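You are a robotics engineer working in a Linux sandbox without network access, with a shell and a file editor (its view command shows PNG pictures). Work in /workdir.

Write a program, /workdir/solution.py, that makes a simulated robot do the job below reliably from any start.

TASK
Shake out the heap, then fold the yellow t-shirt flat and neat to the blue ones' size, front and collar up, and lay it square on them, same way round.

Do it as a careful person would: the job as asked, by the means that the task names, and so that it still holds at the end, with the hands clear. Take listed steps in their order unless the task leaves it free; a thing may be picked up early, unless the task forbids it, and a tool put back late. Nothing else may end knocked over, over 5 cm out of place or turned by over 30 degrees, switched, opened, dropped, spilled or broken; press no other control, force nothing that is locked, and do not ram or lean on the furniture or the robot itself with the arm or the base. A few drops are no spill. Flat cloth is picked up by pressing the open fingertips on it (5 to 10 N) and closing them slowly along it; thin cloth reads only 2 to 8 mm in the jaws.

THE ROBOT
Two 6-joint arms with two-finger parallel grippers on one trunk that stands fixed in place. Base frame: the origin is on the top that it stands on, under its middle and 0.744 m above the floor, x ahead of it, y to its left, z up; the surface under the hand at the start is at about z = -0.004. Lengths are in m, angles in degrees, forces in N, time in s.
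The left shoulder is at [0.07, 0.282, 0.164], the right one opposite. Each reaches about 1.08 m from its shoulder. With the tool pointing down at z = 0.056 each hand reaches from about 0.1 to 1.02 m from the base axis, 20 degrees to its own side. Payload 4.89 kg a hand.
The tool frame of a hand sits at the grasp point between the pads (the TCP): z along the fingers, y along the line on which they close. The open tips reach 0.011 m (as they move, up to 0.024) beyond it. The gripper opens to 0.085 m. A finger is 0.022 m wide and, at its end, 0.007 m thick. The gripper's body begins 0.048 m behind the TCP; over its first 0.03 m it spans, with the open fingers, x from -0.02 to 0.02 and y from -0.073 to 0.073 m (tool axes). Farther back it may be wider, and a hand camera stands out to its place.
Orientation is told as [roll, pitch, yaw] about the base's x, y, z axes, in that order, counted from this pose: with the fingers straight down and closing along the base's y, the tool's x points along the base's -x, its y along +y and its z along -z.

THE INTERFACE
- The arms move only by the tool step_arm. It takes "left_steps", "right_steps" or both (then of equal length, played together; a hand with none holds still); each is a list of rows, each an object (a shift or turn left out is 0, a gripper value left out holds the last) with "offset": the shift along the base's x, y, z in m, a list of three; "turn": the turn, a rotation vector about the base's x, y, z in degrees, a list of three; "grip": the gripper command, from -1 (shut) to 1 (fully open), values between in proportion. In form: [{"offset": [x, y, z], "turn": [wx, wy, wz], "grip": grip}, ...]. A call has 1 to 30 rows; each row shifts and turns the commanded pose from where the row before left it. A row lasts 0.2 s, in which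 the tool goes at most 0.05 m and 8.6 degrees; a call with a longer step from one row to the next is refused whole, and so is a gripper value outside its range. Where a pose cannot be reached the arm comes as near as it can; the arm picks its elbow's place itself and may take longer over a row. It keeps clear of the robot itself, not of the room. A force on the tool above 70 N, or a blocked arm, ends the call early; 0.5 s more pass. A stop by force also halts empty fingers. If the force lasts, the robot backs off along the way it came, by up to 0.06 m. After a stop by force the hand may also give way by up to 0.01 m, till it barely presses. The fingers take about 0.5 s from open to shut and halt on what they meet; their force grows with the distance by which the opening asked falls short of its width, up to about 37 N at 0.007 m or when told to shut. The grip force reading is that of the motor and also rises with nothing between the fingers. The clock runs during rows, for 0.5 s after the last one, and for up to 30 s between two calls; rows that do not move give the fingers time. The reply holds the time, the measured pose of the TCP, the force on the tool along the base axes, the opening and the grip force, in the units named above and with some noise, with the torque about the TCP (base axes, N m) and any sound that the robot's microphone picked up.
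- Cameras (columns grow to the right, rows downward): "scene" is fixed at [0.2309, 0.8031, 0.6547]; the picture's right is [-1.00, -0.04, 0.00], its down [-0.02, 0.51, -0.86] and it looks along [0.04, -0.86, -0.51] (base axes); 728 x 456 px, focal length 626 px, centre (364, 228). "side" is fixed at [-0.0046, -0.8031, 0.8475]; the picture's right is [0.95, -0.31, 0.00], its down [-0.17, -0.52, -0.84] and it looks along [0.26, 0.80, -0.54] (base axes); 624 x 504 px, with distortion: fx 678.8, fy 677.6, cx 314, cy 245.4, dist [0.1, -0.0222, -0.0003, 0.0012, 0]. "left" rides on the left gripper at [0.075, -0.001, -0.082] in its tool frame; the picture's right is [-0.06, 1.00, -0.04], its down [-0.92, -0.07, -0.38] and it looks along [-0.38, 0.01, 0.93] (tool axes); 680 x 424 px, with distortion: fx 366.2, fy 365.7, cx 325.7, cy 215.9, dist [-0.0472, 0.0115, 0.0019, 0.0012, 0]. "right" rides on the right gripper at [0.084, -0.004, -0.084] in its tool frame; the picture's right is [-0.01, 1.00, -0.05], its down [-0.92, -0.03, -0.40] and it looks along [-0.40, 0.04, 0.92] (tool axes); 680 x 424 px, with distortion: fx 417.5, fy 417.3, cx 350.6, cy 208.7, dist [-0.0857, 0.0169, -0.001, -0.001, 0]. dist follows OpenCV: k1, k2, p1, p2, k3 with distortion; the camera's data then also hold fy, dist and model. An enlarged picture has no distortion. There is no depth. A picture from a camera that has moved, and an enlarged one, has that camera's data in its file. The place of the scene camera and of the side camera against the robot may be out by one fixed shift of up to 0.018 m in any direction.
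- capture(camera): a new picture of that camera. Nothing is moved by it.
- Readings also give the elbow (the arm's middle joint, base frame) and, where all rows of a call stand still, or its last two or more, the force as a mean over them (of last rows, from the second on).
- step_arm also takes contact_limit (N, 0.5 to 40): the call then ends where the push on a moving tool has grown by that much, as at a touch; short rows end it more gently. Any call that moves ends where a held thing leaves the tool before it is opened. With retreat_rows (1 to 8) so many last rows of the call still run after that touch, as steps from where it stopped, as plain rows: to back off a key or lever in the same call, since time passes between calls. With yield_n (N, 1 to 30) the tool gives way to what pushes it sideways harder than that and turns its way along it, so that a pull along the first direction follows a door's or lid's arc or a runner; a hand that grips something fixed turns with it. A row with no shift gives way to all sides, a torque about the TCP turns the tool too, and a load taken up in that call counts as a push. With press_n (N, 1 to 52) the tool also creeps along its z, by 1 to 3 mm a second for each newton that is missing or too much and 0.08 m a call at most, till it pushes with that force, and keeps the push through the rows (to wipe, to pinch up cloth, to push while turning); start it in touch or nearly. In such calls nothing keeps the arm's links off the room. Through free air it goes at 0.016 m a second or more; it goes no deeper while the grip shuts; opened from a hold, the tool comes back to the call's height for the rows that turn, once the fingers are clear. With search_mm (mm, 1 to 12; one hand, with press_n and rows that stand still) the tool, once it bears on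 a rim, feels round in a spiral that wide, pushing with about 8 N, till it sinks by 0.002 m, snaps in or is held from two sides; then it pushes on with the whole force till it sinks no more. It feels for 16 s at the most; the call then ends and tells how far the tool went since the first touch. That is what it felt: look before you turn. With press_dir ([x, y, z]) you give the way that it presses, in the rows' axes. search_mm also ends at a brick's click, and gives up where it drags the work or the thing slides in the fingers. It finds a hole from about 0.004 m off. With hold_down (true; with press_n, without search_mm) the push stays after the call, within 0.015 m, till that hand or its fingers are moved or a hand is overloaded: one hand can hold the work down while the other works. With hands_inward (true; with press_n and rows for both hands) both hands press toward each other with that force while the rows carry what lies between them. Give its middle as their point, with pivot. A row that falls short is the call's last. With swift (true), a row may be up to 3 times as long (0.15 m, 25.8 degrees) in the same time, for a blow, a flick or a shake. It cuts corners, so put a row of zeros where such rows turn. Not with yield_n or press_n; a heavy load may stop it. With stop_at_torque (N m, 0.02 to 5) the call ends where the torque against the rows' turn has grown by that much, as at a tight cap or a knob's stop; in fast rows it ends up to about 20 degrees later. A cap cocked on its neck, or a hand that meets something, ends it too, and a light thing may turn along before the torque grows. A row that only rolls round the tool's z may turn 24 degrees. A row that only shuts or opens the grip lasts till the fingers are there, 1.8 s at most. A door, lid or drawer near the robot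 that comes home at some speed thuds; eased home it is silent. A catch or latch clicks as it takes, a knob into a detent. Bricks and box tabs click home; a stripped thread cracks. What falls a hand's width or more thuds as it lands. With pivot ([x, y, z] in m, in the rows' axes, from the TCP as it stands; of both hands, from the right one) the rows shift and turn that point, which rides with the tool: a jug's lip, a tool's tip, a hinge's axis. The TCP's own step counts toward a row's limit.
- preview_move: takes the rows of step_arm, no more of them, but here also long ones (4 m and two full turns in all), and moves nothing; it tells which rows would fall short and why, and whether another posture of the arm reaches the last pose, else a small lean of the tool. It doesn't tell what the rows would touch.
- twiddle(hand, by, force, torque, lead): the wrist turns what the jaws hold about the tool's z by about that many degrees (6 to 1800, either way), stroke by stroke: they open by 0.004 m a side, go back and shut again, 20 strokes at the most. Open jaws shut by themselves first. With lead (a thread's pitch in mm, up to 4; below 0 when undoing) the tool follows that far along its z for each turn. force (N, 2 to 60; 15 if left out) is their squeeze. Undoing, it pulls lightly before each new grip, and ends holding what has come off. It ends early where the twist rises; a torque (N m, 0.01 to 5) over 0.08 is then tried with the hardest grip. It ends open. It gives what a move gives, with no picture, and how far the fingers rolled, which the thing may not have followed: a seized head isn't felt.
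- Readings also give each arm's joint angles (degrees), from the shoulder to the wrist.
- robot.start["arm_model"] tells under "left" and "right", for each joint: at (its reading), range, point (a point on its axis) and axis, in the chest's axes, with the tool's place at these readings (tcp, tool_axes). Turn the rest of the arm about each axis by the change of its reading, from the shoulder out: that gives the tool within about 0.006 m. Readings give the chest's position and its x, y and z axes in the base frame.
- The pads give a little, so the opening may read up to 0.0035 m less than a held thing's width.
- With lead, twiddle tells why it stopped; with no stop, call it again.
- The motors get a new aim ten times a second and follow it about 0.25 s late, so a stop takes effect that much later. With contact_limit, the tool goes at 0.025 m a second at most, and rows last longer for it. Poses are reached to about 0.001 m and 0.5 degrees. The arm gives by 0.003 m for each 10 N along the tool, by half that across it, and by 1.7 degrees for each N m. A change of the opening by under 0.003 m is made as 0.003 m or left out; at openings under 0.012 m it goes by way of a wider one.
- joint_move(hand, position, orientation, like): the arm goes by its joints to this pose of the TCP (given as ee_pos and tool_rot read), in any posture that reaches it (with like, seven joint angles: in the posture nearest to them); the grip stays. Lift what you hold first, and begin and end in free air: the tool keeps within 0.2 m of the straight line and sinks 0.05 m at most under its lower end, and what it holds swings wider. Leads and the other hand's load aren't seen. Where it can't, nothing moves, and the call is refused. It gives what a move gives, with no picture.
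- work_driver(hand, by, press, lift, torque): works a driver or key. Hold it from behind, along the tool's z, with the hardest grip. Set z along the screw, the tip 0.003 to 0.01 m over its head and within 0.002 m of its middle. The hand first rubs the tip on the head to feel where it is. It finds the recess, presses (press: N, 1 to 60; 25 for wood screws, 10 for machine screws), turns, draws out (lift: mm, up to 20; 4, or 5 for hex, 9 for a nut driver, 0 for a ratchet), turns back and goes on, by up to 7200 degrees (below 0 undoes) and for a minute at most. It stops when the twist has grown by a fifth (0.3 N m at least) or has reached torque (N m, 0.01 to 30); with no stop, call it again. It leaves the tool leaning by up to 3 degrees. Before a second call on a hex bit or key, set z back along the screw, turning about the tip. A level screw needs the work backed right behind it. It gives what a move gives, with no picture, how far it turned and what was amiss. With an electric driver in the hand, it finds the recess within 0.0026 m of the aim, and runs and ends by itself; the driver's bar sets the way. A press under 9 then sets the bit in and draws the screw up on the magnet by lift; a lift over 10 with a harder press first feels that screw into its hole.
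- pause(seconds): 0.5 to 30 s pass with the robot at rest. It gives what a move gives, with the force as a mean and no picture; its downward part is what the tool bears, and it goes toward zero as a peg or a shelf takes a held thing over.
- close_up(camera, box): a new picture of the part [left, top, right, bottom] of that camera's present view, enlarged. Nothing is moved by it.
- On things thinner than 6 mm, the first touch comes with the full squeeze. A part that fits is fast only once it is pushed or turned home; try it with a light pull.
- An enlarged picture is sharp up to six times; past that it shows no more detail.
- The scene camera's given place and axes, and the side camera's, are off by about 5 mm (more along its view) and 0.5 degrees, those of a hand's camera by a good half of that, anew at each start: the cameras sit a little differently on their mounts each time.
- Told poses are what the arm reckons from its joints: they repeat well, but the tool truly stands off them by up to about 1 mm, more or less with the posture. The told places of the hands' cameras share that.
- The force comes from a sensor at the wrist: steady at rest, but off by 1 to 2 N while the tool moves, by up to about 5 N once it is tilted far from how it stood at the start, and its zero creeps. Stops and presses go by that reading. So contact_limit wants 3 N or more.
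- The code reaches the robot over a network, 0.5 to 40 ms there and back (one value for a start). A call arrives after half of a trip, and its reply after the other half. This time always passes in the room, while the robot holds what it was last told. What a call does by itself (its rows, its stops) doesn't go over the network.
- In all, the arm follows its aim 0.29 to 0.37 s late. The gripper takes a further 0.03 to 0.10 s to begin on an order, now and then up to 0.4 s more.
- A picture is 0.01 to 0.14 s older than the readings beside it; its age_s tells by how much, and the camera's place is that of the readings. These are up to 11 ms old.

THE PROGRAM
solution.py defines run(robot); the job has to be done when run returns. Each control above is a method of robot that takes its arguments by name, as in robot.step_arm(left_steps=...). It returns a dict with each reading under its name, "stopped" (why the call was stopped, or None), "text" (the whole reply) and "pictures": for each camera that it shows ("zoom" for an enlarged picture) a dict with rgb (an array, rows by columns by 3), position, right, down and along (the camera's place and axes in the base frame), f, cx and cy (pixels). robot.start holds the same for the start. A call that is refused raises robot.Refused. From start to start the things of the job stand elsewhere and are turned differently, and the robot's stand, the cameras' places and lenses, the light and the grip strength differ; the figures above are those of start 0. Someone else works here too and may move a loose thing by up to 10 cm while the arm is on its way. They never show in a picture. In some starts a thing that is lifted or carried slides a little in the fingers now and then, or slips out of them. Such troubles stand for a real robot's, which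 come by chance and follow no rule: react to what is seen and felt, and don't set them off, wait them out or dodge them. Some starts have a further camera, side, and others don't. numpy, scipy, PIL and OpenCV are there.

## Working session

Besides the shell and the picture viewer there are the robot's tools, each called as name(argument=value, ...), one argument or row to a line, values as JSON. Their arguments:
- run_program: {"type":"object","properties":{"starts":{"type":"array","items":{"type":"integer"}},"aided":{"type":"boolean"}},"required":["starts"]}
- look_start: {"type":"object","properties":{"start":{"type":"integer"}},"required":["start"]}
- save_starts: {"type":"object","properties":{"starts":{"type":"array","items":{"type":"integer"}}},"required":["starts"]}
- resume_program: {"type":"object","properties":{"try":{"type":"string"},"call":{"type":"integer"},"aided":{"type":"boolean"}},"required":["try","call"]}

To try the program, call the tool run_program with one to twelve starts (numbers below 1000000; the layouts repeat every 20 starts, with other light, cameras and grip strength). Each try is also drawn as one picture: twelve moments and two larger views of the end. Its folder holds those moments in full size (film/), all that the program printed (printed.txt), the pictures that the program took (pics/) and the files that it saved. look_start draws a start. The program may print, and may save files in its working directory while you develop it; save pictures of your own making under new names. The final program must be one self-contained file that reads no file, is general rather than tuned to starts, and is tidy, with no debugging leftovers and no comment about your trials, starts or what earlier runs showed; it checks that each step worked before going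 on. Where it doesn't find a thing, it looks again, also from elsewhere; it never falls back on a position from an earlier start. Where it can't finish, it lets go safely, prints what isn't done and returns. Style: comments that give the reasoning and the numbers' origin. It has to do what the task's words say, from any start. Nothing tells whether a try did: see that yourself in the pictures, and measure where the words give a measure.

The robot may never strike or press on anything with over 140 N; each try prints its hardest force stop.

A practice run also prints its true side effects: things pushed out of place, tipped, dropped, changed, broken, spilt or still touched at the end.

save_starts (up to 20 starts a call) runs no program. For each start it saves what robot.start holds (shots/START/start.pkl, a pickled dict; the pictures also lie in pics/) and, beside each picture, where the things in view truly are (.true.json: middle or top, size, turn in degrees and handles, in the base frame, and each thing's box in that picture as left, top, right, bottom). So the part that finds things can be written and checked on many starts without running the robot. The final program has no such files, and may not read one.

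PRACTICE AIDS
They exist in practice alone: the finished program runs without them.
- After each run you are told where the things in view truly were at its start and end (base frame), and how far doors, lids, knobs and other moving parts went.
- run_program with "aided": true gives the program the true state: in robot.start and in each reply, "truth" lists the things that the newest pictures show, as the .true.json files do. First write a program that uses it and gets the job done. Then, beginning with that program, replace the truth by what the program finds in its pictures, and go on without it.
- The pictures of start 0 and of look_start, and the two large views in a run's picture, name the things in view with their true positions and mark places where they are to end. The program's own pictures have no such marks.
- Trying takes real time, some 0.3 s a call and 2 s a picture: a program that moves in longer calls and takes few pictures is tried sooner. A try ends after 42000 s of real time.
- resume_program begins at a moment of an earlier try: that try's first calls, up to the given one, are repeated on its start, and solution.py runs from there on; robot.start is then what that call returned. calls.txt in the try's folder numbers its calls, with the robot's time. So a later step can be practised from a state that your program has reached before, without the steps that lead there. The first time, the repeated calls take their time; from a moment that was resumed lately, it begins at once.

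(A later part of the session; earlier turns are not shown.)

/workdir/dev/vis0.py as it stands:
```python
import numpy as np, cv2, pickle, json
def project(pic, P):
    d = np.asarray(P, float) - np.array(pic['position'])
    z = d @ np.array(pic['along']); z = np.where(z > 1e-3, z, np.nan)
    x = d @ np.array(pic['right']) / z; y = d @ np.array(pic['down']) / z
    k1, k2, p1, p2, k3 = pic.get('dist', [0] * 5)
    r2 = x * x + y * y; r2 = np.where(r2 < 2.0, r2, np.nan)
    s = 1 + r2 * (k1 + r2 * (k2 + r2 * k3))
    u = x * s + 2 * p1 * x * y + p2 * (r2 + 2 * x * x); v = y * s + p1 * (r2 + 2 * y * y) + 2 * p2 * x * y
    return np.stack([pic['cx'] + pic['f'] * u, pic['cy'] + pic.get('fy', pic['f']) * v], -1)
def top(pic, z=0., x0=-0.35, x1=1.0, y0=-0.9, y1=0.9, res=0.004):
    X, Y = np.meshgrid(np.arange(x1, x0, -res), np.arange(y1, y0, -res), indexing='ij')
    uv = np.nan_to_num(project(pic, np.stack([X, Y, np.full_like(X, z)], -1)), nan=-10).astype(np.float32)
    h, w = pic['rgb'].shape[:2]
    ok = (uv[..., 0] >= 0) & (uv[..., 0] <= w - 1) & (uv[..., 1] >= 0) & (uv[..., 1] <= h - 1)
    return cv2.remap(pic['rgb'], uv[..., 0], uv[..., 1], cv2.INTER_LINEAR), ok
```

```bash
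cd /workdir && cat src/44_shirt.py src/45_room.py src/46_shape.py src/50_motion.py
```

```text
# ---------------------------------------------------------------------------- finding the shirt

def rough_patch(view, table, grain, warm):
    """The wood may have the shirt's own colour, but it is smooth along its grain, and cloth is mottled.
    Gives the roughest patch on the table, which reaches about 1.5 cm beyond the cloth."""
    bend = blur(np.sqrt(view.rgb[..., :2].mean(-1)), 1.7)  # the root evens out the camera's noise
    for _ in range(2):
        bend = np.dstack(np.gradient(bend)) @ np.float32(grain)
    bend, inner = np.abs(bend - blur(bend, 4)), grow(table, -4)
    bend /= np.percentile(blur(bend, 5)[inner & ~view.clipped], 20)  # now 1 stands for that noise
    rough = (local_mean(np.minimum(bend, 3.5), inner, 3.5) > 1.85) & table
    count, labels = cv2.connectedComponents(grow(grow(filled(grow(grow(rough, 2), -2)), -8), 8).astype(np.uint8))
    # Glare is rough too, but it is pale and lacks the hard edges of folds and hems.
    hard = np.bincount(labels[(labels > 0) & (bend > 8) & warm & inner], minlength=count)
    return (labels == hard.argmax()) & (hard.max() > 100)


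def best_region(votes, relief):
    """The region that gathers the most votes for the length of its rim. A cell of rim costs 1, but
    next to nothing where the relief rises steeply inward. Solved by Chambolle and Pock's iteration."""
    def slopes(image):
        return np.stack([np.roll(image, -1, axis) - image for axis in (0, 1)])

    rise = slopes(relief)
    rise *= 0.96 / np.sqrt(1 + (rise ** 2).sum(0))
    share = ahead = np.float32(votes > 0)
    flow = np.zeros_like(rise)
    for _ in range(500):
        flow += 0.25 * slopes(ahead)
        flow /= np.maximum(1, cv2.magnitude(*flow))
        push = flow - rise
        gain = votes + push[0] - np.roll(push[0], 1, 0) + push[1] - np.roll(push[1], 1, 1)
        share, before = np.clip(share + 0.5 * gain, 0, 1), share
        ahead = 2 * share - before
    return share > 0.5


def cloth_hue(colours, cloth, wood):
    """For each cell, how far its hue lies toward that of the nearby cloth from halfway to that of
    the nearby wood, and how far those two lie apart; both in units of their scatter."""
    cloth = cloth & (np.abs(colours - np.median(colours[cloth], 0))[..., 1:].max(-1) < 0.3)  # not the print
    means = [np.dstack([local_mean(colours[..., i], mask, cells) for i in range(3)])
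             for mask, cells in ((cloth, 25), (wood, 10))]
    scatter = np.cov((colours - means[0])[cloth].T) + np.cov((colours - means[1])[wood].T)
    hues = np.vstack([-scatter[0, 1:] / scatter[0, 0], np.eye(2)])  # takes out what goes with the shade
    hues = hues @ np.linalg.cholesky(np.linalg.inv(hues.T @ scatter @ hues + np.diag([0.005, 0.03]) ** 2))
    here, of_cloth, of_wood = (image @ np.float32(hues) for image in (colours, *means))
    apart = np.linalg.norm(of_cloth - of_wood, axis=-1) + 1e-6
    return np.vecdot(here - (of_cloth + of_wood) / 2, of_cloth - of_wood) / apart, apart


def find_shirt(view, table, grain):
    """The mask of the shirt within the part of the table that is in sight, or None. At its rim the
    hue may change, and the brightness always rises out of a thin shadow."""
    if (grow(table, -4) & ~view.clipped).sum() < 8000:
        return None
    colours = blur(view.colours(), 0.8)
    rough = rough_patch(view, table, grain, colours[..., 2] > 0.55)
    if not rough.any():
        return None
    box = ndimage.find_objects(np.uint8(grow(rough, 16)))[0]
    colours, rough, table, true_hue = colours[box], rough[box], table[box], ~view.clipped[box]
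    core, outer = grow(rough, -12), rough
    for _ in range(2):
        core, ring = core & true_hue, grow(outer, 12) & ~outer & table & true_hue
        if core.sum() < 300 or ring.sum() < 300:
            return None
        hue, apart = cloth_hue(colours, core, ring)
        votes = 0.02 * np.clip(hue * apart, -6, 6) * true_hue + 0.05 * grow(rough, -5) - 0.05 * ~rough
        relief = 50 * colours[..., 0] + 1.5 * np.clip(hue, -apart / 2, apart / 2)
        shirt = best_region(np.float32(np.where(table & grow(rough, 14), votes, -1)), np.float32(relief))
        shirt = largest_part(grow(grow(filled(shirt), -2), 2))
        core, outer = grow(shirt, -6), grow(shirt, 3)
    mask = np.zeros(view.seen.shape, bool)
    mask[box] = shirt
    return mask if area_of(mask) > 0.014 else None  # half of the smallest heap


# ---------------------------------------------------------------------------- the room
# The arms stand on square plates 0.2 m wide, and the camera mast on a round foot between them.
FEET = (np.abs(np.abs(MAP_XY - [0.06, 0]) - [0, 0.42]).max(-1) < 0.104) | (np.linalg.norm(MAP_XY, axis=-1) < 0.055)


class Room:
    """What is known of the surroundings, and how far the arms stay from them."""

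    def __init__(self, wall_normal, wall_distance):
        self.wall_normal, self.wall_distance = wall_normal, wall_distance
        self.grain = perp(wall_normal)  # the wood's grain runs along the wall, to the left
        self.left_edge = BASE["left"][:2] @ self.grain + 0.1  # until it is seen: the arm stands on the table
        self.table_z = 0.0
        self.space = None  # how far each cell lies inside the bare table

    def table(self, beyond_right_arm=0.0):
        """The mask of the table's top. At the back and on the right, it is sure to reach as far as
        the robot's feet stand on it."""
        feet = np.array([BASE["left"][:2], BASE["right"][:2]])
        ahead, left = MAP_XY @ self.wall_normal, MAP_XY @ self.grain
        top = (ahead < self.wall_distance - 0.012) & (ahead > min(*feet @ self.wall_normal, 0) - 0.05)
        return top & (left < self.left_edge - 0.012) & (left > feet[1] @ self.grain - beyond_right_arm)

    def arm_clearance(self, hand, poses):
        """The balls of one arm, and its least gap to the room, the mast, itself or its limits."""
        balls, slack = arm_balls(hand, poses)
        moving, radii = balls[:, MOVING], BALL_RADII[MOVING]
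        # A framed board hangs on the wall from about 0.35 m up and stands out by 2 cm.
        wall = self.wall_distance - moving[..., :2] @ self.wall_normal - 0.02 * (moving[..., 2] > 0.3)
        wall = np.minimum(wall, self.left_edge + 0.1 - moving[..., :2] @ self.grain)  # the fridge stands there
        gaps = [slack, (wall - radii).min(1) - 0.005,
                (moving[..., 2] - radii).min(1) - self.table_z,
                ball_gap(moving, radii, MAST, MAST_RADII) - 0.018,
                ball_gap(balls[:, FRONT], KEEP_OUT[FRONT], balls[:, ROOT], KEEP_OUT[ROOT])]
        return balls, np.min(gaps, axis=0)

    def clearance(self, paths):
        """The least gap at each moment of both hands' paths; a path of one pose holds still."""
        (left, left_gap), (right, right_gap) = (self.arm_clearance(h, paths[h]) for h in HANDS)
        return np.minimum(np.minimum(left_gap, right_gap), arms_gap(left, right))

    def is_free(self, stances, gap=0.0):
        return self.clearance(by_hand(blend(stances, (0.03, 10.0)))).min() >= gap



# ---------------------------------------------------------------------------- the shirt's shape
# One half of the flat shirt's outline, measured down from the back of the neck and out from the
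# middle: neck, collar, shoulder, both corners of the cuff, armpit and hem. Its size is fitted.
HALF_OUTLINE = np.array([[0.003, 0.0], [-0.01, 0.05], [0.003, 0.062], [0.028, 0.138], [0.105, 0.25],
                         [0.183, 0.19], [0.163, 0.155], [0.422, 0.155]])
SHOULDER, CUFF, HEM = HALF_OUTLINE[[3, 4, 7]]
OUTLINE = np.vstack([HALF_OUTLINE * [1, -1], HALF_OUTLINE[:0:-1]])
# down leads from the neck to the hem. gaps tells for each point of RIM how far the cloth's rim
# lies outside it, and matched whether both rims run together there.
Shirt = collections.namedtuple("Shirt", "neck down size gaps matched")


def rim_points(polygon):
    """A point for each centimetre of a polygon's rim, and the outward normals there."""
    closed = np.vstack([polygon, polygon[:1]])
    way = np.r_[0, np.cumsum(np.linalg.norm(np.diff(closed, axis=0), axis=1))]
    points = np.stack([np.interp(np.arange(0.005, way[-1], 0.01), way, values) for values in closed.T], 1)
    turning = np.sign(cv2.contourArea(np.float32(polygon), oriented=True))
    return points, -turning * perp(unit(np.roll(points, -1, 0) - np.roll(points, 1, 0)))


RIM, RIM_NORMALS = rim_points(OUTLINE)


def on_shirt(shirt, points):
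    return placed(np.multiply(points, shirt.size), shirt.neck, shirt.down)


def fit_shirt(mask):
    """The flat outline, placed so that it follows as much of the mask's rim as it can. What is
    folded over doesn't match, and is left out. Rim points that face the same way vote for a place."""
    points, normals = rim_points(outline(mask))
    depth, centre = blur(depth_inside(mask), 1.0), RIM.mean(0)
    guesses = []
    for turn in range(0, 360, 5):
        i, j = np.nonzero(normals @ placed(RIM_NORMALS, 0, direction(turn)).T > 0.95)
        shifts = points[i] - points.mean(0) - placed(RIM - centre, 0, direction(turn))[j]
        votes = blur(np.histogram2d(*shifts.T, 41, [(-0.205, 0.205)] * 2)[0], 1.0)
        peak = np.array(np.unravel_index(votes.argmax(), votes.shape)) * 0.01 - 0.2
        guesses.append([votes.max(), *(points.mean(0) + peak), turn, 1.0])
    guesses = np.array(guesses)
    guesses = guesses[guesses[:, 0] == ndimage.maximum_filter1d(guesses[:, 0], 5, mode="wrap")]

    def rim_for(x):
        return placed((RIM - centre) * x[3], x[:2], direction(x[2]))

    def refined(guess):
        def misses(x):
            return np.append(np.arctan(sample(depth, rim_for(x)) / 0.008), (x[3] - 1) / 0.025)

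        x = optimize.least_squares(misses, guess, x_scale=[0.01, 0.01, 3, 0.03], diff_step=1e-4, max_nfev=25).x
        rim, down = rim_for(x), direction(x[2])
        near = np.linalg.norm(rim[:, None] - points, axis=-1) < 0.015
        matched = (near & (placed(RIM_NORMALS, 0, down) @ normals.T > 0.8)).any(1)
        beyond = (mask & ~polygon_mask(rim)).sum() * CELL ** 2
        shirt = Shirt(placed(-centre * x[3], x[:2], down), down, x[3], sample(depth, rim), matched)
        return 0.01 * matched.sum() - 15 * beyond, shirt

    return max((refined(guess[1:]) for guess in guesses[np.argsort(-guesses[:, 0])[:6]]), key=lambda fit: fit[0])[1]


def worst_gap(shirt, point, radius):
    """How far the rim strays from the outline round this point, on either side of the shirt."""
    return np.abs(shirt.gaps[np.linalg.norm(np.c_[RIM[:, 0], np.abs(RIM[:, 1])] - point, axis=1) < radius]).max()


def print_of(view, mask):
    """The places of the picture on the shirt's front, where it is white or blue."""
    warmth = blur(view.colours()[..., 2], 1.0)
    return MAP_XY[grow((warmth < 0.3 * np.median(warmth[mask])) & grow(mask, -3), -1)]


def front_is_up(view, mask, shirt):
    return (np.linalg.norm(print_of(view, mask) - on_shirt(shirt, [0.11, 0]), axis=1) < 0.06).sum() > 30


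def rim_near(mask, point, out, reach=0.04):
    """Where a line through the point leaves the cloth, within the reach on either side of it."""
    line = point + np.arange(-reach, reach, 0.001)[:, None] * out
    inside = sample(mask.astype(np.float32), line) > 0.5
    if not inside.any():
        raise Failed("the shirt's rim isn't where its shape has it")
    return line[inside][-1]


def tips_of(mask):
    """The corners that stand out from the mask, as (place, outward direction, angle in degrees)."""
    rim, cells = rim_points(outline(mask))[0], MAP_XY[mask]
    near = np.linalg.norm(rim[:, None] - cells, axis=-1) < 0.04
    angles = 360 * near.sum(1) * CELL ** 2 / (math.pi * 0.04 ** 2)
    chosen = np.flatnonzero((angles == ndimage.minimum_filter1d(angles, 7, mode="wrap")) & (angles < 170))
    outs = [unit(rim[i] - cells[near[i]].mean(0)) for i in chosen]
    return [(rim_near(mask, rim[i], out, 0.015), out, angles[i]) for i, out in zip(chosen, outs)]
# ---------------------------------------------------------------------------- moving
# Both hands' poses go together as a "stance", an array of 2 by 6, left first.
PLAIN_ROW = (0.048, 8.3)  # m and degrees a row, just inside step_arm's limits
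TRAVEL_ROW = (0.1, 20.0)  # in swift calls
CARRY_ROW = (0.085, 16.0)
LAY_ROW = (0.06, 12.0)
FOLD_ROW = (0.042, 12.0)


def grip_for(opening):
    return float(np.clip(2 * opening / FULL_OPEN - 1, -1, 1))


def blend(stances, row=PLAIN_ROW):
    """The stances after each row on the straight ways from one given stance to the next."""
    out = []
    for a, b in zip(stances[:-1], stances[1:]):
        change = np.asarray(b) - a
        rows = max(np.linalg.norm(change[..., :3], axis=-1).max() / row[0],
                   np.linalg.norm(change[..., 3:], axis=-1).max() * 1.15 / row[1])
        count = max(1, math.ceil(rows - 1e-6))
        out += [a + change * k / count for k in range(1, count + 1)]
    return np.array(out)


def by_hand(stances):
    return {hand: np.asarray(stances)[..., i, :] for i, hand in enumerate(HANDS)}


class Arms:
    """Drives both arms and keeps track of the stance that they were told to take."""

    def __init__(self, robot):
        self.robot, self.reading = robot, robot.start
        self.stance = self.measured()

    def measured(self):
        stance = []
        for hand in HANDS:
            turned = Rotation.from_euler("xyz", self.reading[hand + "_tool_rot"], degrees=True)
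            wrist = turned.apply(UP)
            lean = unit(wrist[:2]) * math.degrees(math.acos(min(1.0, wrist[2])))
            upright = Rotation.from_rotvec([lean[1], -lean[0], 0], degrees=True) * turned
            joints = self.reading[hand + "_joint angles"]
            yaw = SIDE[hand] * (joints[-1] - joints[0])  # roughly; this tells which full turn is meant
            yaw += wrap(upright.as_rotvec(degrees=True)[2] - yaw)
            stance.append([*self.reading[hand + "_ee_pos"], yaw, *lean])
        return np.array(stance)

    def force(self, hand):
        return np.array(self.reading[hand + "_ft_force"], float)

    def opening(self, hand):
        return self.reading[hand + "_opening"]

    def rows(self, stances):
        rows = {}
        for hand, path in by_hand([self.stance, *stances]).items():
            axes = tool_axes(path)
            turns = Rotation.from_matrix(axes[1:] @ axes[:-1].transpose(0, 2, 1)).as_rotvec(degrees=True)
            rows[hand + "_steps"] = [{"offset": offset.tolist(), "turn": turn.tolist()}
                                     for offset, turn in zip(np.diff(path[:, :3], axis=0), turns)]
        return rows

    def play(self, stances, openings=None, hands=HANDS, retries=2, **options):
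        """One row for each stance. Raises Failed if the arms are stopped or keep falling short."""
        for first in range(0, len(stances), 30):
            part = np.array(stances[first:first + 30])
            rows = self.rows(part)
            for hand, opening in (openings or {}).items():
                for row, width in zip(rows[hand + "_steps"], np.atleast_1d(opening)[first:]):
                    row["grip"] = grip_for(width)
            self.reading = self.robot.step_arm(**{h + "_steps": rows[h + "_steps"] for h in hands}, **options)
            stopped, short = self.reading["stopped"], "out of reach" in self.reading["text"]
            self.stance = self.measured() if stopped or short else part[-1]
            if short and retries and not stopped:
                # In a long row one hand may run up on the place that the other is just leaving.
                reached = first + np.abs((part - self.stance) * [1, 1, 1, 0.005, 0.005, 0.005]).sum((1, 2)).argmin()
                rest = blend([self.stance, *stances[min(reached + 1, len(stances) - 1):]], (0.02, 5.0))
                self.play(rest, {h: np.ravel(o)[-1] for h, o in (openings or {}).items()}, hands, retries - 1, **options)
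            elif short or (stopped and "contact_limit" not in options):
                raise Failed(stopped or "a pose was out of reach")
            if stopped or short:
                return


def find_route(room, start, goal, floor):
    """Stances that lead from start to goal clear of everything. A hand that changes its place
    crosses over with its TCP at the height floor or above, if it has room to rise."""
    travels = np.abs(goal - start)[:, [0, 1, 3]].max(1) > 0.005
    needed = min(0.004, room.clearance(by_hand([start, goal])).min() - 0.002)

    def free(a, b):
        return room.is_free([a, b], needed)

    def raised(stance):
        high = np.array(stance)
        high[travels, 2] = np.maximum(high[travels, 2], floor)
        return high

    # Two trees of ways grow at random from both ends until a straight move joins them.
    trees = [[[raised(end) if free(end, raised(end)) else end]] for end in (start, goal)]
    random = np.random.default_rng(0)
    way = [trees[0][0][0], trees[1][0][0]]
    way = way if free(*way) else None
    for attempt in range(1500):
        if way:
            break
        tree, other_tree = trees[attempt % 2], trees[1 - attempt % 2]
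        branch = tree[random.integers(len(tree)) * (random.random() < 0.7)]
        shift = (other_tree[0][0] - branch[-1]) * random.choice([0, 0, 0.3, 0.6, 1], (2, 1))
        shift += random.normal(size=(2, 6)) * [0.1, 0.1, 0.1, 20, 6, 6] * min(1, attempt / 60) * random.random((2, 1))
        stance = branch[-1] + shift
        stance[:, 2] = np.maximum(stance[:, 2], floor)
        if free(branch[-1], stance):
            tree.append(branch + [stance])
            nearest = sorted(other_tree, key=lambda other: len(blend([stance, other[-1]])))[:2]
            way = next((tree[-1] + other[::-1] for other in [other_tree[0], *nearest] if free(stance, other[-1])), None)
            way = way and way[::-1 if attempt % 2 else 1]
    if not way:
        raise Failed("the arms have no free way to their next place")
    route, i = [start, way[0]], 0
    while i < len(way) - 1:
        i = next(j for j in range(len(way) - 1, i, -1) if j == i + 1 or free(way[i], way[j]))
        route.append(way[i])
    return [start] + [b for a, b in zip(route, route[1:] + [goal]) if np.abs(b - a).max() > 1e-6]
```

```bash
cd /workdir && cat src/55_plan.py src/57_look.py src/70_eyes.py; cat dev/build.sh dev/ed.py dev/caps.py dev/seen.py
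```

```text
# ---------------------------------------------------------------------------- planning a move with cloth
# A "track" lists the poses of one pair of fingertips during a move: open on the cloth, shut,
# along the way, where they let go, and where they have stroked the cloth flat. The planner picks the hand for each track, which way
# round it grips, and the lean at each step that is nearest to the track's and keeps the arms
# clear. It adds a pose drawn back from the cloth at both ends.
LEANS = np.vstack([size * direction(np.arange(count) * 360 / count)  # sideways, and toward the outer finger
                   for size, count in ((0, 1), (10, 8), (20, 12), (33, 16), (46, 16), (60, 16))])
LEAN_CHANGES = ((LEANS[:, None] - LEANS) ** 2).sum(-1) / 40 ** 2
# Both fingertips have to be near the table to pinch, so the hand may hardly lean along its jaws.
PINCH_COSTS = np.where((LEANS[:, 1] > -21) & (LEANS[:, 1] < 18) & (np.abs(LEANS[:, 0]) < 47), (LEANS[:, 1] / 12) ** 2, np.inf)
MARGIN = 0.006  # kept at a track's poses, so that the ways between them are clear too
SHUT_REACH = tip_reach(0.0)
RELEASE = 0.022  # the opening that frees the cloth without disturbing it
Plan = collections.namedtuple("Plan", "cost hands stances")
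Step = collections.namedtuple("Step", "costs poses balls")  # each by lean


def from_tips(tips, openings=0.0):
    """TCP poses that bring the fingertips, with their lowest corner, to these poses."""
    poses = np.array(tips, float)
    axes = tool_axes(poses)
    poses[..., :3] -= SHUT_REACH * axes[..., 2]
    poses[..., 2] += 0.011 * np.abs(axes[..., 2, 0]) + (0.007 + openings / 2) * np.abs(axes[..., 2, 1])
    return poses


def steps_of(room, hand, track, turn, pinches):
    """The Steps of a track with the grip turned so far, or None if one of them can't be taken."""
    openings = np.zeros(len(track) + 1 + pinches)
    openings[:2] = 2 * np.linalg.norm(track[1, :2] - track[0, :2]) * pinches
    openings[-2:] = RELEASE
    track = np.vstack([track[:int(pinches)], track, track[-1:]])
    tips = np.tile(track, (len(LEANS), 1, 1))
    tips[..., 3] += turn
    sideways = direction(track[:, 3])
    tips[..., 4:] = LEANS[:, None, :1] * sideways + LEANS[:, None, 1:] * perp(sideways)
    misses = ((tips[..., 4:] - track[:, 4:]) ** 2).sum(-1) / 30 ** 2
    poses = from_tips(tips, openings)
    for end in (0, -1) if pinches else (-1,):
        poses[:, end, :3] += 0.02 * UP - 0.03 * tool_axes(poses[:, end])[..., 2]
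    balls, gaps = room.arm_clearance(hand, poses.reshape(-1, 6))
    balls, costs = balls.reshape(*misses.shape, -1, 3), np.where(gaps.reshape(misses.shape) >= MARGIN, misses, np.inf)
    costs[:, 0] += PINCH_COSTS if pinches else 0
    # The lean stays the same from coming down to shutting, and from letting go to drawing back.
    parts = np.split(np.arange(len(track)), range(3 if pinches else 1, len(track) - 2))
    steps = [Step(costs[:, part].sum(1), poses[:, part], balls[:, part]) for part in parts]
    return steps if all(np.isfinite(step.costs.min()) for step in steps) else None


def pair_up(room, left_steps, right_steps, limit):
    """Cheap leans that keep the arms apart, found step by step: (cost, stances), or None."""
    total, stances, before = 0.0, [], None
    for left, right in zip(left_steps, right_steps):
        costs = left.costs[:, None] + right.costs
        changes = LEAN_CHANGES[before[0]][:, None] + LEAN_CHANGES[before[1]] if before else 0.0
        order = np.argsort(np.where(total + costs < limit, costs + changes, np.inf), axis=None)
        order = order[:(total + costs < limit).sum()]

        def apart():
            for batch in np.split(order, [1, 40, 250, 800]):
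                i, j = np.unravel_index(batch, costs.shape)
                clear = arms_gap(left.balls[i], right.balls[j]).min(1) >= MARGIN
                yield from list(zip(i[clear], j[clear]))[:16:2]

        for before in apart():
            part = np.stack([left.poses[before[0]], right.poses[before[1]]], 1)
            if not stances or room.is_free([stances[-1], part[0]]):
                break
        else:
            return None
        total += costs[before]
        stances += list(part)
    return total, np.array(stances)


def resting_poses(room, hand, now):
    """Where an idle hand may wait, the nearest first."""
    poses = np.array([pose(BASE[hand][:2] + radius * direction(a), z, a) for radius in (0.3, 0.4, 0.5)
                      for a in range(-90, 91, 20) for z in (0.25, 0.4, 0.55)])
    poses = np.vstack([poses, now]) if now[2] > 0.15 else poses
    poses = poses[room.arm_clearance(hand, poses)[1] >= MARGIN]
    return poses[np.argsort(np.linalg.norm(poses[:, :3] - now[:3], axis=1))]


def with_idle_hand(room, hand, poses, stance, gap=0.08):
    """Stances for one hand's poses, with the other hand waiting well out of the way; or None."""
    idle = OTHER[hand]
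    way = blend([poses[0], *poses], (0.05, 15.0))
    balls = arm_balls(hand, way)[0]
    for rest in resting_poses(room, idle, by_hand(stance)[idle]):
        rest_balls = arm_balls(idle, rest)[0]
        over_cloth = np.linalg.norm(rest_balls[0, FRONT, None, :2] - way[:, :2], axis=-1).min() < 0.2
        if not over_cloth and arms_gap(balls, rest_balls).min() >= MARGIN and \
                ball_gap(balls, BALL_RADII, rest_balls[:, FRONT], BALL_RADII[FRONT] + gap).min() >= 0:
            return np.array([[p if h == hand else rest for h in HANDS] for p in poses])
    return None


def plan_tracks(room, tracks, stance, holders=None, limit=np.inf):
    """The cheapest Plan under the limit, or None. With holders, these hands grip the cloth already."""
    best, tracks = None, np.array(tracks)
    fingers = np.vstack([2 * tracks[:, 0] - tracks[:, 1], tracks[:, 1]])
    if not holders and ((sample(room.space, fingers[:, :2]) < 0.012) & (fingers[:, 2] < room.table_z + 0.02)).any():
        return None  # a finger would come down on the pile or on the robot's feet
    for hands in [holders] if holders else itertools.permutations(HANDS, len(tracks)):
        ways = {}
        for hand, track in zip(hands, tracks):
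            if holders:
                turns = [180.0 * round((by_hand(stance)[hand][3] - track[0, 3]) / 180)]
            else:
                middle = 180.0 * math.floor((heading(track[0, :2] - BASE[hand][:2]) - track[:, 3].mean()) / 180)
                turns = [middle, middle + 180] if all(ways.values()) else []
            ways[hand] = list(filter(None, (steps_of(room, hand, track, turn, not holders) for turn in turns)))
        for chosen in itertools.product(*(ways[hand] for hand in HANDS if hand in ways)):
            cost = sum(step.costs.min() for steps in chosen for step in steps)
            if cost >= limit:
                continue
            if len(chosen) == 2:
                cost, stances = pair_up(room, *chosen, limit) or (np.inf, None)
            else:
                poses = np.vstack([step.poses[step.costs.argmin()] for step in chosen[0]])
                stances = with_idle_hand(room, hands[0], poses, stance)
            if stances is not None and (len(chosen) == 2 or room.is_free(stances)):
                best, limit = Plan(cost, tuple(hands), stances), cost
    return best



# ---------------------------------------------------------------------------- where to look from

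class HandCamera:
    """Foresees a hand camera's view from one of its pictures and the hand's pose at that time."""

    def __init__(self, picture, then):
        self.picture = picture
        self.place = (picture["position"] - then[:3]) @ tool_axes(then)
        self.axes = {name: picture[name] @ tool_axes(then) for name in ("right", "down", "along")}

    def at(self, tool):
        axes = tool_axes(tool)
        return dict(self.picture, position=tool[:3] + axes @ self.place,
                    **{name: axes @ axis for name, axis in self.axes.items()})

    def aimed(self, eyes, target, yaws):
        """The hand's poses that put the camera at these places. The fingers cover the picture's
        lower corners, so the target goes a little above its middle."""
        middle = unit(self.axes["along"] - 0.1 * self.axes["down"])
        poses = np.zeros((len(eyes), 6))
        poses[:, 3] = yaws
        for _ in range(6):
            poses[:, 4:] -= perp(np.degrees(np.cross(tool_axes(poses) @ middle, unit(target - eyes))))
        poses[:, :3] = eyes - tool_axes(poses) @ self.place
        return poses


def plan_look(room, cameras, stance, area):
    """The hand and the stance that show the most of a polygon on the table, from nearly above."""
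    rim = rim_points(area)[0]
    points = np.c_[rim, np.zeros(len(rim))]
    target = (points.min(0) + points.max(0)) / 2
    shifts = np.arange(-0.2, 0.21, 0.1)
    choices = np.array(list(itertools.product(shifts, shifts, (0.48, 0.56, 0.64, 0.72, 0.8), range(-150, 151, 30))))
    options = []
    for hand, camera in cameras.items():
        poses = camera.aimed(target + choices[:, :3], target, choices[:, 3])
        change = poses - by_hand(stance)[hand]
        costs = (np.linalg.norm(choices[:, :2], axis=1) + 0.6 * choices[:, 2]
                 + 0.15 * np.linalg.norm(change[:, :2], axis=1) + np.abs(change[:, 3]) / 900)
        options += [(costs[i], hand, poses[i]) for i in np.flatnonzero(room.arm_clearance(hand, poses)[1] > 0.015)]
    best = (np.inf, None, None)
    for cost, hand, tool in sorted(options, key=lambda option: option[0])[:500]:
        if cost >= best[0]:
            break
        picture = cameras[hand].at(tool)
        pixels = project(picture, points).astype(np.float32)[None]

        def total(hidden):
            return cost + 20 * (1 - cv2.remap(np.uint8(~hidden), pixels, None, cv2.INTER_NEAREST).mean())

        if total(hidden_by_fingers(picture, tool)) < best[0]:
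            stances = with_idle_hand(room, hand, [tool], stance, 0.15)
            if stances is not None:
                option = (total(hidden_by_robot(picture, hand, by_hand(stances[0]))), hand, stances[0])
                best = min(best, option, key=lambda one: one[0])
    if best[1] is None:
        raise Failed("no camera can be brought over the place")
    return best[1:]


# ---------------------------------------------------------------------------- looking round

def hull_of(points, extra):
    """The convex polygon round these points, wider by extra all round."""
    points = cv2.convexHull(np.float32(points)) + extra * direction(np.arange(0, 360, 45))
    return cv2.convexHull(np.float32(points).reshape(-1, 2))[:, 0].astype(float)


class Observer(Hands):
    """Finds the table, the pile and the shirt with the hands' cameras."""

    def __init__(self, robot):
        super().__init__(robot)
        self.cameras = {h: HandCamera(robot.start["pictures"][h], now) for h, now in by_hand(self.stance).items()}
        self.pile = None
        self.shirt_area = None  # points that span the place where the shirt should lie now

    def look(self, points, height=0.004, extra=0.035):
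        hand, stance = plan_look(self.room, self.cameras, self.stance, hull_of(points, extra))
        self.travel(stance, 0.12, {hand: FULL_OPEN})
        picture = self.robot.capture(camera=hand)["pictures"][hand]
        return View(picture, hand, by_hand(self.measured()), self.room.table_z + height)

    def search(self, what, find, expected, height):
        """Looks where a thing is expected, then over the whole table, until a view shows all of it."""
        areas = [[(x, y - 0.15), (x, y + 0.15), (x + 0.3, y)] for y in (0.0, -0.35, 0.35) for x in (0.03, 0.3)]
        for area in areas if expected is None else [expected] + areas:
            found = []
            while len(found) < 3:
                view = self.look(area, height, 0.035 + 0.015 * len(found))
                mask = find(view)
                if mask is None:
                    break
                area = outline(mask)
                if (sample(np.float32(grow(view.seen, -7) | grow(FEET, 20)), area) < 0.5).sum() < 8:
                    return view, mask
                found.append((view, mask))
            if found:
                return max(found, key=lambda sight: sight[1].sum())
        raise Failed(f"{what} is nowhere to be seen")

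    def shirt_in(self, view):
        table = self.room.table(0.25) & view.seen
        table &= ~grow(grow(FEET, 6) & (blur(view.colours()[..., 2], 1.0) < 0.3), 3)  # bare metal isn't warm
        blue = find_blue(view, table)
        # The print on the yellow shirt has some blue too, but no patch of it is 5 cm across.
        pile = blue & (grow(grow(blue, -12), 24) | polygon_mask(corners_of(self.pile, 0.03)))
        self.pile_moved = area_of(pile & ~polygon_mask(corners_of(self.pile, 0.04))) > 0.001
        return find_shirt(view, table & ~grow(pile, 3), self.room.grain)

    def pile_in(self, view):
        mask = filled(largest_part(find_blue(view, self.room.table(0.3) & view.seen & ~FEET)))
        return mask if area_of(mask) > 0.01 else None  # far more than the blue in the print

    def find_the_shirt(self, height=0.004):
        view, mask = self.search("the yellow shirt", self.shirt_in, self.shirt_area, height)
        self.shirt_area = outline(mask)
        if self.pile_moved:
            self.find_the_pile()
        return view, mask

    def find_the_pile(self):
        expected = None if self.pile is None else corners_of(self.pile)
        self.pile = fit_pile(*self.search("the blue pile", self.pile_in, expected, PILE_HEIGHT))
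        self.room.space = depth_inside(self.room.table() & ~FEET & ~polygon_mask(corners_of(self.pile)))

    def find_the_table(self):
        """The wall shows in the hands' first pictures. A look into the far left corner confirms it,
        and shows where the table ends on the left."""
        poses = by_hand(self.stance)
        views = [View(self.cameras[hand].picture, hand, poses, 0.0) for hand in HANDS]
        normal, distance, length = find_table_edge(views, np.arange(-50, 50, 0.5))
        if length < 0.1:  # too little of it is in sight, so only the place of the hands is known to be free
            normal, distance = direction(0.0), self.stance[:, 0].max() + 0.1
        self.room = Room(normal, distance)
        views.append(self.look(placed([[distance, 0.2], [distance, 0.6], [0.3, 0.6]], 0, normal), 0.0))
        normal, distance, length = find_table_edge(views, np.arange(-50, 50, 0.5))
        if length >= 0.1:
            self.room = Room(normal, distance)
        _, distance, length = find_table_edge(views, [heading(self.room.grain)])
        if length >= 0.05:
            self.room.left_edge = max(self.room.left_edge, distance)

    def touch_the_table(self, shirt_mask):
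        """Feels the table's height, at a bare spot near the shirt."""
        bare = MAP_XY[::10, ::10][np.minimum(self.room.space, -depth_inside(shirt_mask))[::10, ::10] > 0.09]
        for spot in bare[np.argsort(np.linalg.norm(bare - WORK_MIDDLE, axis=1))]:
            hand = "left" if spot[1] > 0 else "right"
            # The stand's height varies by 1 cm, so the tips go from 1.6 cm over its level to as far under it.
            way = [pose(spot, tip_reach(0.04) + z, heading(spot - BASE[hand][:2])) for z in (0.04, 0.016, -0.016)]
            stances = with_idle_hand(self.room, hand, way, self.stance)
            if stances is not None and self.room.is_free(stances[:2], MARGIN):
                self.travel(stances[0], 0.16, {hand: 0.04})
                self.follow(stances[1:2])
                self.play(blend(stances[1:], (0.004, 1.0)), hands=[hand], contact_limit=4.0)
                if self.reading["stopped"]:
                    self.room.table_z = by_hand(self.stance)[hand][2] - tip_reach(0.04)
                    self.follow(stances[:1])
                    return
                self.follow(stances[:1])
        raise Failed("the table's top can't be felt")
cd /workdir && cat src/*.py dev/proxy.py dev/wrap.py "$@" > solution.py && python3 -c "import ast;ast.parse(open('/workdir/solution.py').read())"
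def sub(path, old, new, count=1):
    s=open(path).read(); assert old in s, (path, old); open(path,'w').write(s.replace(old,new,count))
def between(path, first, last, new):
    s=open(path).read(); a=s.index(first); b=s.index(last,a+1) if last else len(s); open(path,'w').write(s[:a]+new+s[b:])
import sys, glob, pickle, re, numpy as np, cv2
sys.path.insert(0,'/workdir/dev')
from vis0 import project
def tile(f, w, marks=True):
    d=pickle.load(open(f,'rb')); im=d['pic']['rgb'].copy()
    if marks:
      for t in d.get('truth') or []:
        if 'own_corners' in t:
            for p,c in zip(t['own_corners']+[t['neck']],[(255,0,0),(255,0,255),(0,255,0),(0,255,255),(0,0,255)]):
                uv=project(d['pic'],p)
                if np.isfinite(uv).all(): cv2.circle(im,tuple(int(v) for v in uv),4,c,1)
    im=cv2.resize(im,(w,int(w*im.shape[0]/im.shape[1])),interpolation=cv2.INTER_AREA if w<im.shape[1] else cv2.INTER_CUBIC)
    h=int(w*0.624); out=np.zeros((h,w,3),np.uint8)
    if im.shape[0]>h+2: im=cv2.resize(im,(int(w*h/im.shape[0]),h))
    out[:im.shape[0],:im.shape[1]]=im[:h]
    cv2.putText(out,re.sub(r'.*runs/|\.pkl|cap_','',f),(3,14),0,0.5,(255,0,0),1)
    return out
def grid(T,cols,out='my/m.png'):
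    h=max(t.shape[0] for t in T); w=max(t.shape[1] for t in T)
    T=[np.pad(t,((0,h-t.shape[0]),(0,w-t.shape[1]),(0,0))) for t in T]
    while len(T)%cols: T.append(np.zeros_like(T[0]))
    cv2.imwrite(out,np.vstack([np.hstack(T[i:i+cols]) for i in range(0,len(T),cols)])[...,::-1])
if __name__=='__main__':
    grid([tile(f,int(sys.argv[2])) for f in sys.argv[3:]],int(sys.argv[1]))
# viewer for seen_*.pkl: COLS R SCALE files -> my/m.png
exec(open('/workdir/dev/lib.py').read())
def load_seen(f):
    d=pickle.load(open(f,'rb')); v=View(d['pic'],d['hand'],d['poses'],d['height'])
    m=np.unpackbits(d['mask'])[:MAP_XY[...,0].size].reshape(MAP_XY.shape[:2])>0
    return v,m,d
def room_of(d):
    r=Room(*d['room'][:2]); r.left_edge,r.table_z=d['room'][2:]
    if d['pile']: r.space=depth_inside(r.table()&~FEET&~polygon_mask(corners_of(Parcel(*d['pile']))))
    return r
def draw(f,R,S,fit=True,mask=None,vd=None):
    v,m,d=vd or load_seen(f)
    if mask is not None: m=mask
    o=outline(m); c=(o.min(0)+o.max(0))/2
    n=int(2*R/CELL*S); g=(np.arange(n)+0.5)/n*2*R-R
    xy=np.stack(np.meshgrid(c[0]-g,c[1]-g,indexing='ij'),-1)
    px=project(v.picture,np.dstack([xy,np.full((n,n),d['height'])])).astype(np.float32)
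    im=cv2.remap(v.picture['rgb'],px,None,cv2.INTER_CUBIC)
    P=lambda p: np.round(((c-np.asarray(p)[...,:2]+R)/(2*R)*n)[...,::-1]).astype(np.int32)
    for p in P(o)[::2]: cv2.circle(im,tuple(map(int,p)),0,(255,0,0),-1)
    txt=re.sub(r'.*runs/\d+_start|\.pkl|seen_|yellow_','',f)
    if 'yellow' in f and fit:
        s=fit_shirt(m); t2=f'a{area_of(m):.3f} m{s.matched.sum()} s{s.size:.2f} F{int(front_is_up(v,m,s))}'
        if s.matched.sum()>60:
            for p,k in zip(P(on_shirt(s,RIM)),s.matched): cv2.circle(im,tuple(map(int,p)),1,(0,255,0) if k else (0,0,0),-1)
        cv2.putText(im,t2,(3,n-5),0,0.42,(255,255,255),1)
    t=d['truth'].get('shirt')
    if t:
        for p,col in zip(t['own_corners']+[t['neck']],[(255,0,0),(255,0,255),(0,200,0),(0,255,255),(0,0,255)]): cv2.circle(im,tuple(map(int,P(p))),4,col,1)
    cv2.putText(im,txt,(3,12),0,0.42,(255,255,255),1)
    return im
if __name__=='__main__':
    grid([draw(f,float(sys.argv[2]),float(sys.argv[3])) for f in sys.argv[4:]],int(sys.argv[1]))
```

resume_program(
  try="014_start78",
  call=91,
  aided=true,
)

```text
start 78: the program ran to its end; ended at 210 s after 26 calls; force stops 0; side effects: none; picture: runs/016_start78/film.png
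truly, at the start (base frame, m): yellow t-shirt middle [0.141, 0.123, 0.026], its own corners (two of the hem, then the upper outer ends) [[0.107, 0.122, 0.004], [0.129, 0.107, -0.003], [0.168, 0.022, -0.003], [0.147, 0.226, -0.003]], the middle of its top edge [0.188, 0.125, -0.003], 21% lying open; folded blue t-shirt middle [0.311, -0.188, 0.026]; folded blue t-shirt middle [0.305, -0.182, 0.005]
truly, at the end (base frame, m): yellow t-shirt middle [0.291, -0.187, 0.047], its own corners (two of the hem, then the upper outer ends) [[0.393, -0.132, 0.037], [0.37, -0.249, 0.038], [0.308, -0.235, 0.043], [0.338, -0.137, 0.044]], the middle of its top edge [0.413, -0.193, 0.038], 29% lying open; folded blue t-shirt middle [0.311, -0.188, 0.025]; folded blue t-shirt middle [0.305, -0.182, 0.005]
```

```bash
cd /workdir && cut -c1-260 runs/016_start78/log.txt; python3 dev/caps.py 3 600 $(ls runs/016_start78/cap_* | tail -n 12)
```

```text
[    1  184.9 #2]   cap left  [[0.325, -0.025, 0.001], [0.413, -0.042, 0.002], [0.429, 0.051, 0.008], [0.332, 0.07, 0.006]] [0.355, -0.031, -0.003] 0.27 0.03
[    2  184.9 #3]   cap right  [[0.325, -0.025, 0.001], [0.413, -0.042, 0.002], [0.429, 0.051, 0.008], [0.332, 0.07, 0.006]] [0.355, -0.031, -0.003] 0.27 0.03
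[    3  186.7 #4]   3r swift=True l:[0.3555,0.3673,0.4002] F[0.1,-0.7,0.6] o85.2 r:[0.4177,0.0891,0.3722] F[0.5,1.5,-0.5] o85.2
[    3  186.7 #5]   cap right  [[0.325, -0.025, 0.001], [0.413, -0.042, 0.002], [0.429, 0.051, 0.008], [0.332, 0.07, 0.006]] [0.355, -0.031, -0.003] 0.27 0.03
[    4  186.7 #5] Parcel(middle=array([0.38388304, 0.06920646]), up=array([-0.2923717 , -0.95630476]), length=np.float64(0.2181458654505749), width=np.float64(0.1910831057222132)) Parcel(middle=array([ 0.30669744, -0.1875544 ]), up=array([ 0.99965732, -0.02617
[    4  186.7 #5] == planned [14.538, ['right', 'left'], '<(13, 2, 6)>'] cpu 0.1
[    4  186.7 #5] [[0.342, 0.186, 0.069, -17.0, 0.0, 0.0, 0.494, 0.142, 0.07, 163.0, 9.563, -2.924], [0.342, 0.186, 0.019, -17.0, 0.0, 0.0, 0.489, 0.143, 0.02, 163.0, 9.563, -2.924], [0.335, 0.163, 0.02, -17.0, 0.0, 0.0, 0.481, 0.118, 0.021, 163.0, 9.563, -2.9
[    6  189.9 #6]   10r swift=True l:[0.342,0.186,0.0692] F[0.1,-0.1,1.4] o53.2 r:[0.4936,0.1416,0.0699] F[0.0,1.4,-0.3] o57.2
[   16  191.2 #7]   3r l:[0.3425,0.185,0.0225] F[-2.6,-1.1,11.9] o54.8 r:[0.4892,0.1435,0.0226] F[-0.2,1.2,6.2] o58.0
[   45  192.9 #8]   5r l:[0.3365,0.1623,0.0273] F[1.4,2.9,10.1] o7.2 r:[0.4809,0.1189,0.0279] F[0.2,3.7,6.0] o7.6
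[   46  192.9 #9]   cap left shut [[0.325, -0.021, 0.001], [0.415, -0.039, 0.002], [0.43, 0.053, 0.008], [0.332, 0.072, 0.006]] [0.356, -0.027, -0.003] 0.25 0.03
[   48  192.9 #10]   cap right shut [[0.325, -0.021, 0.001], [0.415, -0.039, 0.002], [0.43, 0.053, 0.008], [0.332, 0.072, 0.006]] [0.356, -0.027, -0.003] 0.25 0.03
[   96  196.8 #11]   15r swift=True l:[0.4482,-0.1179,0.296] F[-0.3,0.0,0.2] o6.4 r:[0.4433,-0.2701,0.2971] F[-0.2,1.4,-0.2] o6.8
[   97  196.8 #12]   cap side hang [[0.433, -0.135, 0.08], [0.423, -0.249, 0.091], [0.442, -0.239, 0.164], [0.437, -0.137, 0.142]] [0.462, -0.197, 0.067] 0.08 0.294
[   98  196.8 #13]   cap scene hang [[0.432, -0.135, 0.08], [0.423, -0.25, 0.091], [0.441, -0.239, 0.164], [0.437, -0.138, 0.142]] [0.461, -0.197, 0.067] 0.08 0.294
[   99  196.8 #14]   cap left hang [[0.432, -0.135, 0.08], [0.423, -0.251, 0.091], [0.441, -0.239, 0.164], [0.436, -0.138, 0.142]] [0.461, -0.197, 0.067] 0.08 0.294
[  163  200.5 #15]   14r l:[0.2095,-0.0985,0.0808] F[0.7,0.9,0.8] o6.4 r:[0.2077,-0.2504,0.0813] F[0.9,1.1,0.4] o6.4
[  164  200.5 #16]   cap side over [[0.392, -0.131, 0.038], [0.369, -0.249, 0.038], [0.307, -0.235, 0.043], [0.337, -0.137, 0.044]] [0.413, -0.192, 0.038] 0.27 0.086
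[  166  200.5 #17]   cap scene over [[0.392, -0.131, 0.038], [0.369, -0.249, 0.038], [0.307, -0.235, 0.043], [0.337, -0.137, 0.044]] [0.413, -0.192, 0.038] 0.27 0.085
[  167  200.5 #18]   cap left over [[0.392, -0.131, 0.038], [0.369, -0.249, 0.038], [0.307, -0.235, 0.043], [0.337, -0.137, 0.044]] [0.413, -0.192, 0.038] 0.27 0.085
[  186  201.5 #19]   1r l:[0.2095,-0.0989,0.0803] F[0.8,1.2,0.6] o6.4 r:[0.2076,-0.2503,0.0813] F[0.4,1.2,0.3] o6.4
[  208  203.7 #20]   5r l:[0.1691,-0.082,0.1216] F[0.0,1.7,-0.4] o22.4 r:[0.1715,-0.2384,0.1253] F[1.4,-0.2,0.2] o22.4
[  209  205.3 #21]   3r swift=True l:[0.1627,0.138,0.2511] F[0.1,-0.2,0.7] o22.4 r:[0.3054,-0.1464,0.3726] F[0.0,0.5,-0.3] o85.2
[  210  205.3 #22]   cap right end [[0.393, -0.132, 0.037], [0.37, -0.249, 0.038], [0.308, -0.235, 0.043], [0.338, -0.137, 0.044]] [0.413, -0.193, 0.038] 0.29 0.072
[  212  208.3 #23]   11r swift=True l:[0.3554,0.3674,0.2512] F[-0.3,-0.1,0.2] o22.4 r:[0.311,-0.059,0.1826] F[0.4,0.5,-0.2] o85.2
[  213  208.3 #24]   cap right obl [[0.393, -0.132, 0.037], [0.37, -0.249, 0.038], [0.308, -0.235, 0.043], [0.338, -0.137, 0.044]] [0.413, -0.193, 0.038] 0.29 0.072
[  214  210.3 #25]   6r swift=True l:[0.3553,0.3675,0.251] F[-0.4,-0.3,0.0] o22.4 r:[0.1786,-0.1839,0.1823] F[0.3,-0.5,0.2] o85.2
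[  215  210.3 #26]   cap right obl [[0.393, -0.132, 0.037], [0.37, -0.249, 0.038], [0.308, -0.235, 0.043], [0.338, -0.137, 0.044]] [0.413, -0.193, 0.038] 0.29 0.072
[  215  210.3 #26] END
```

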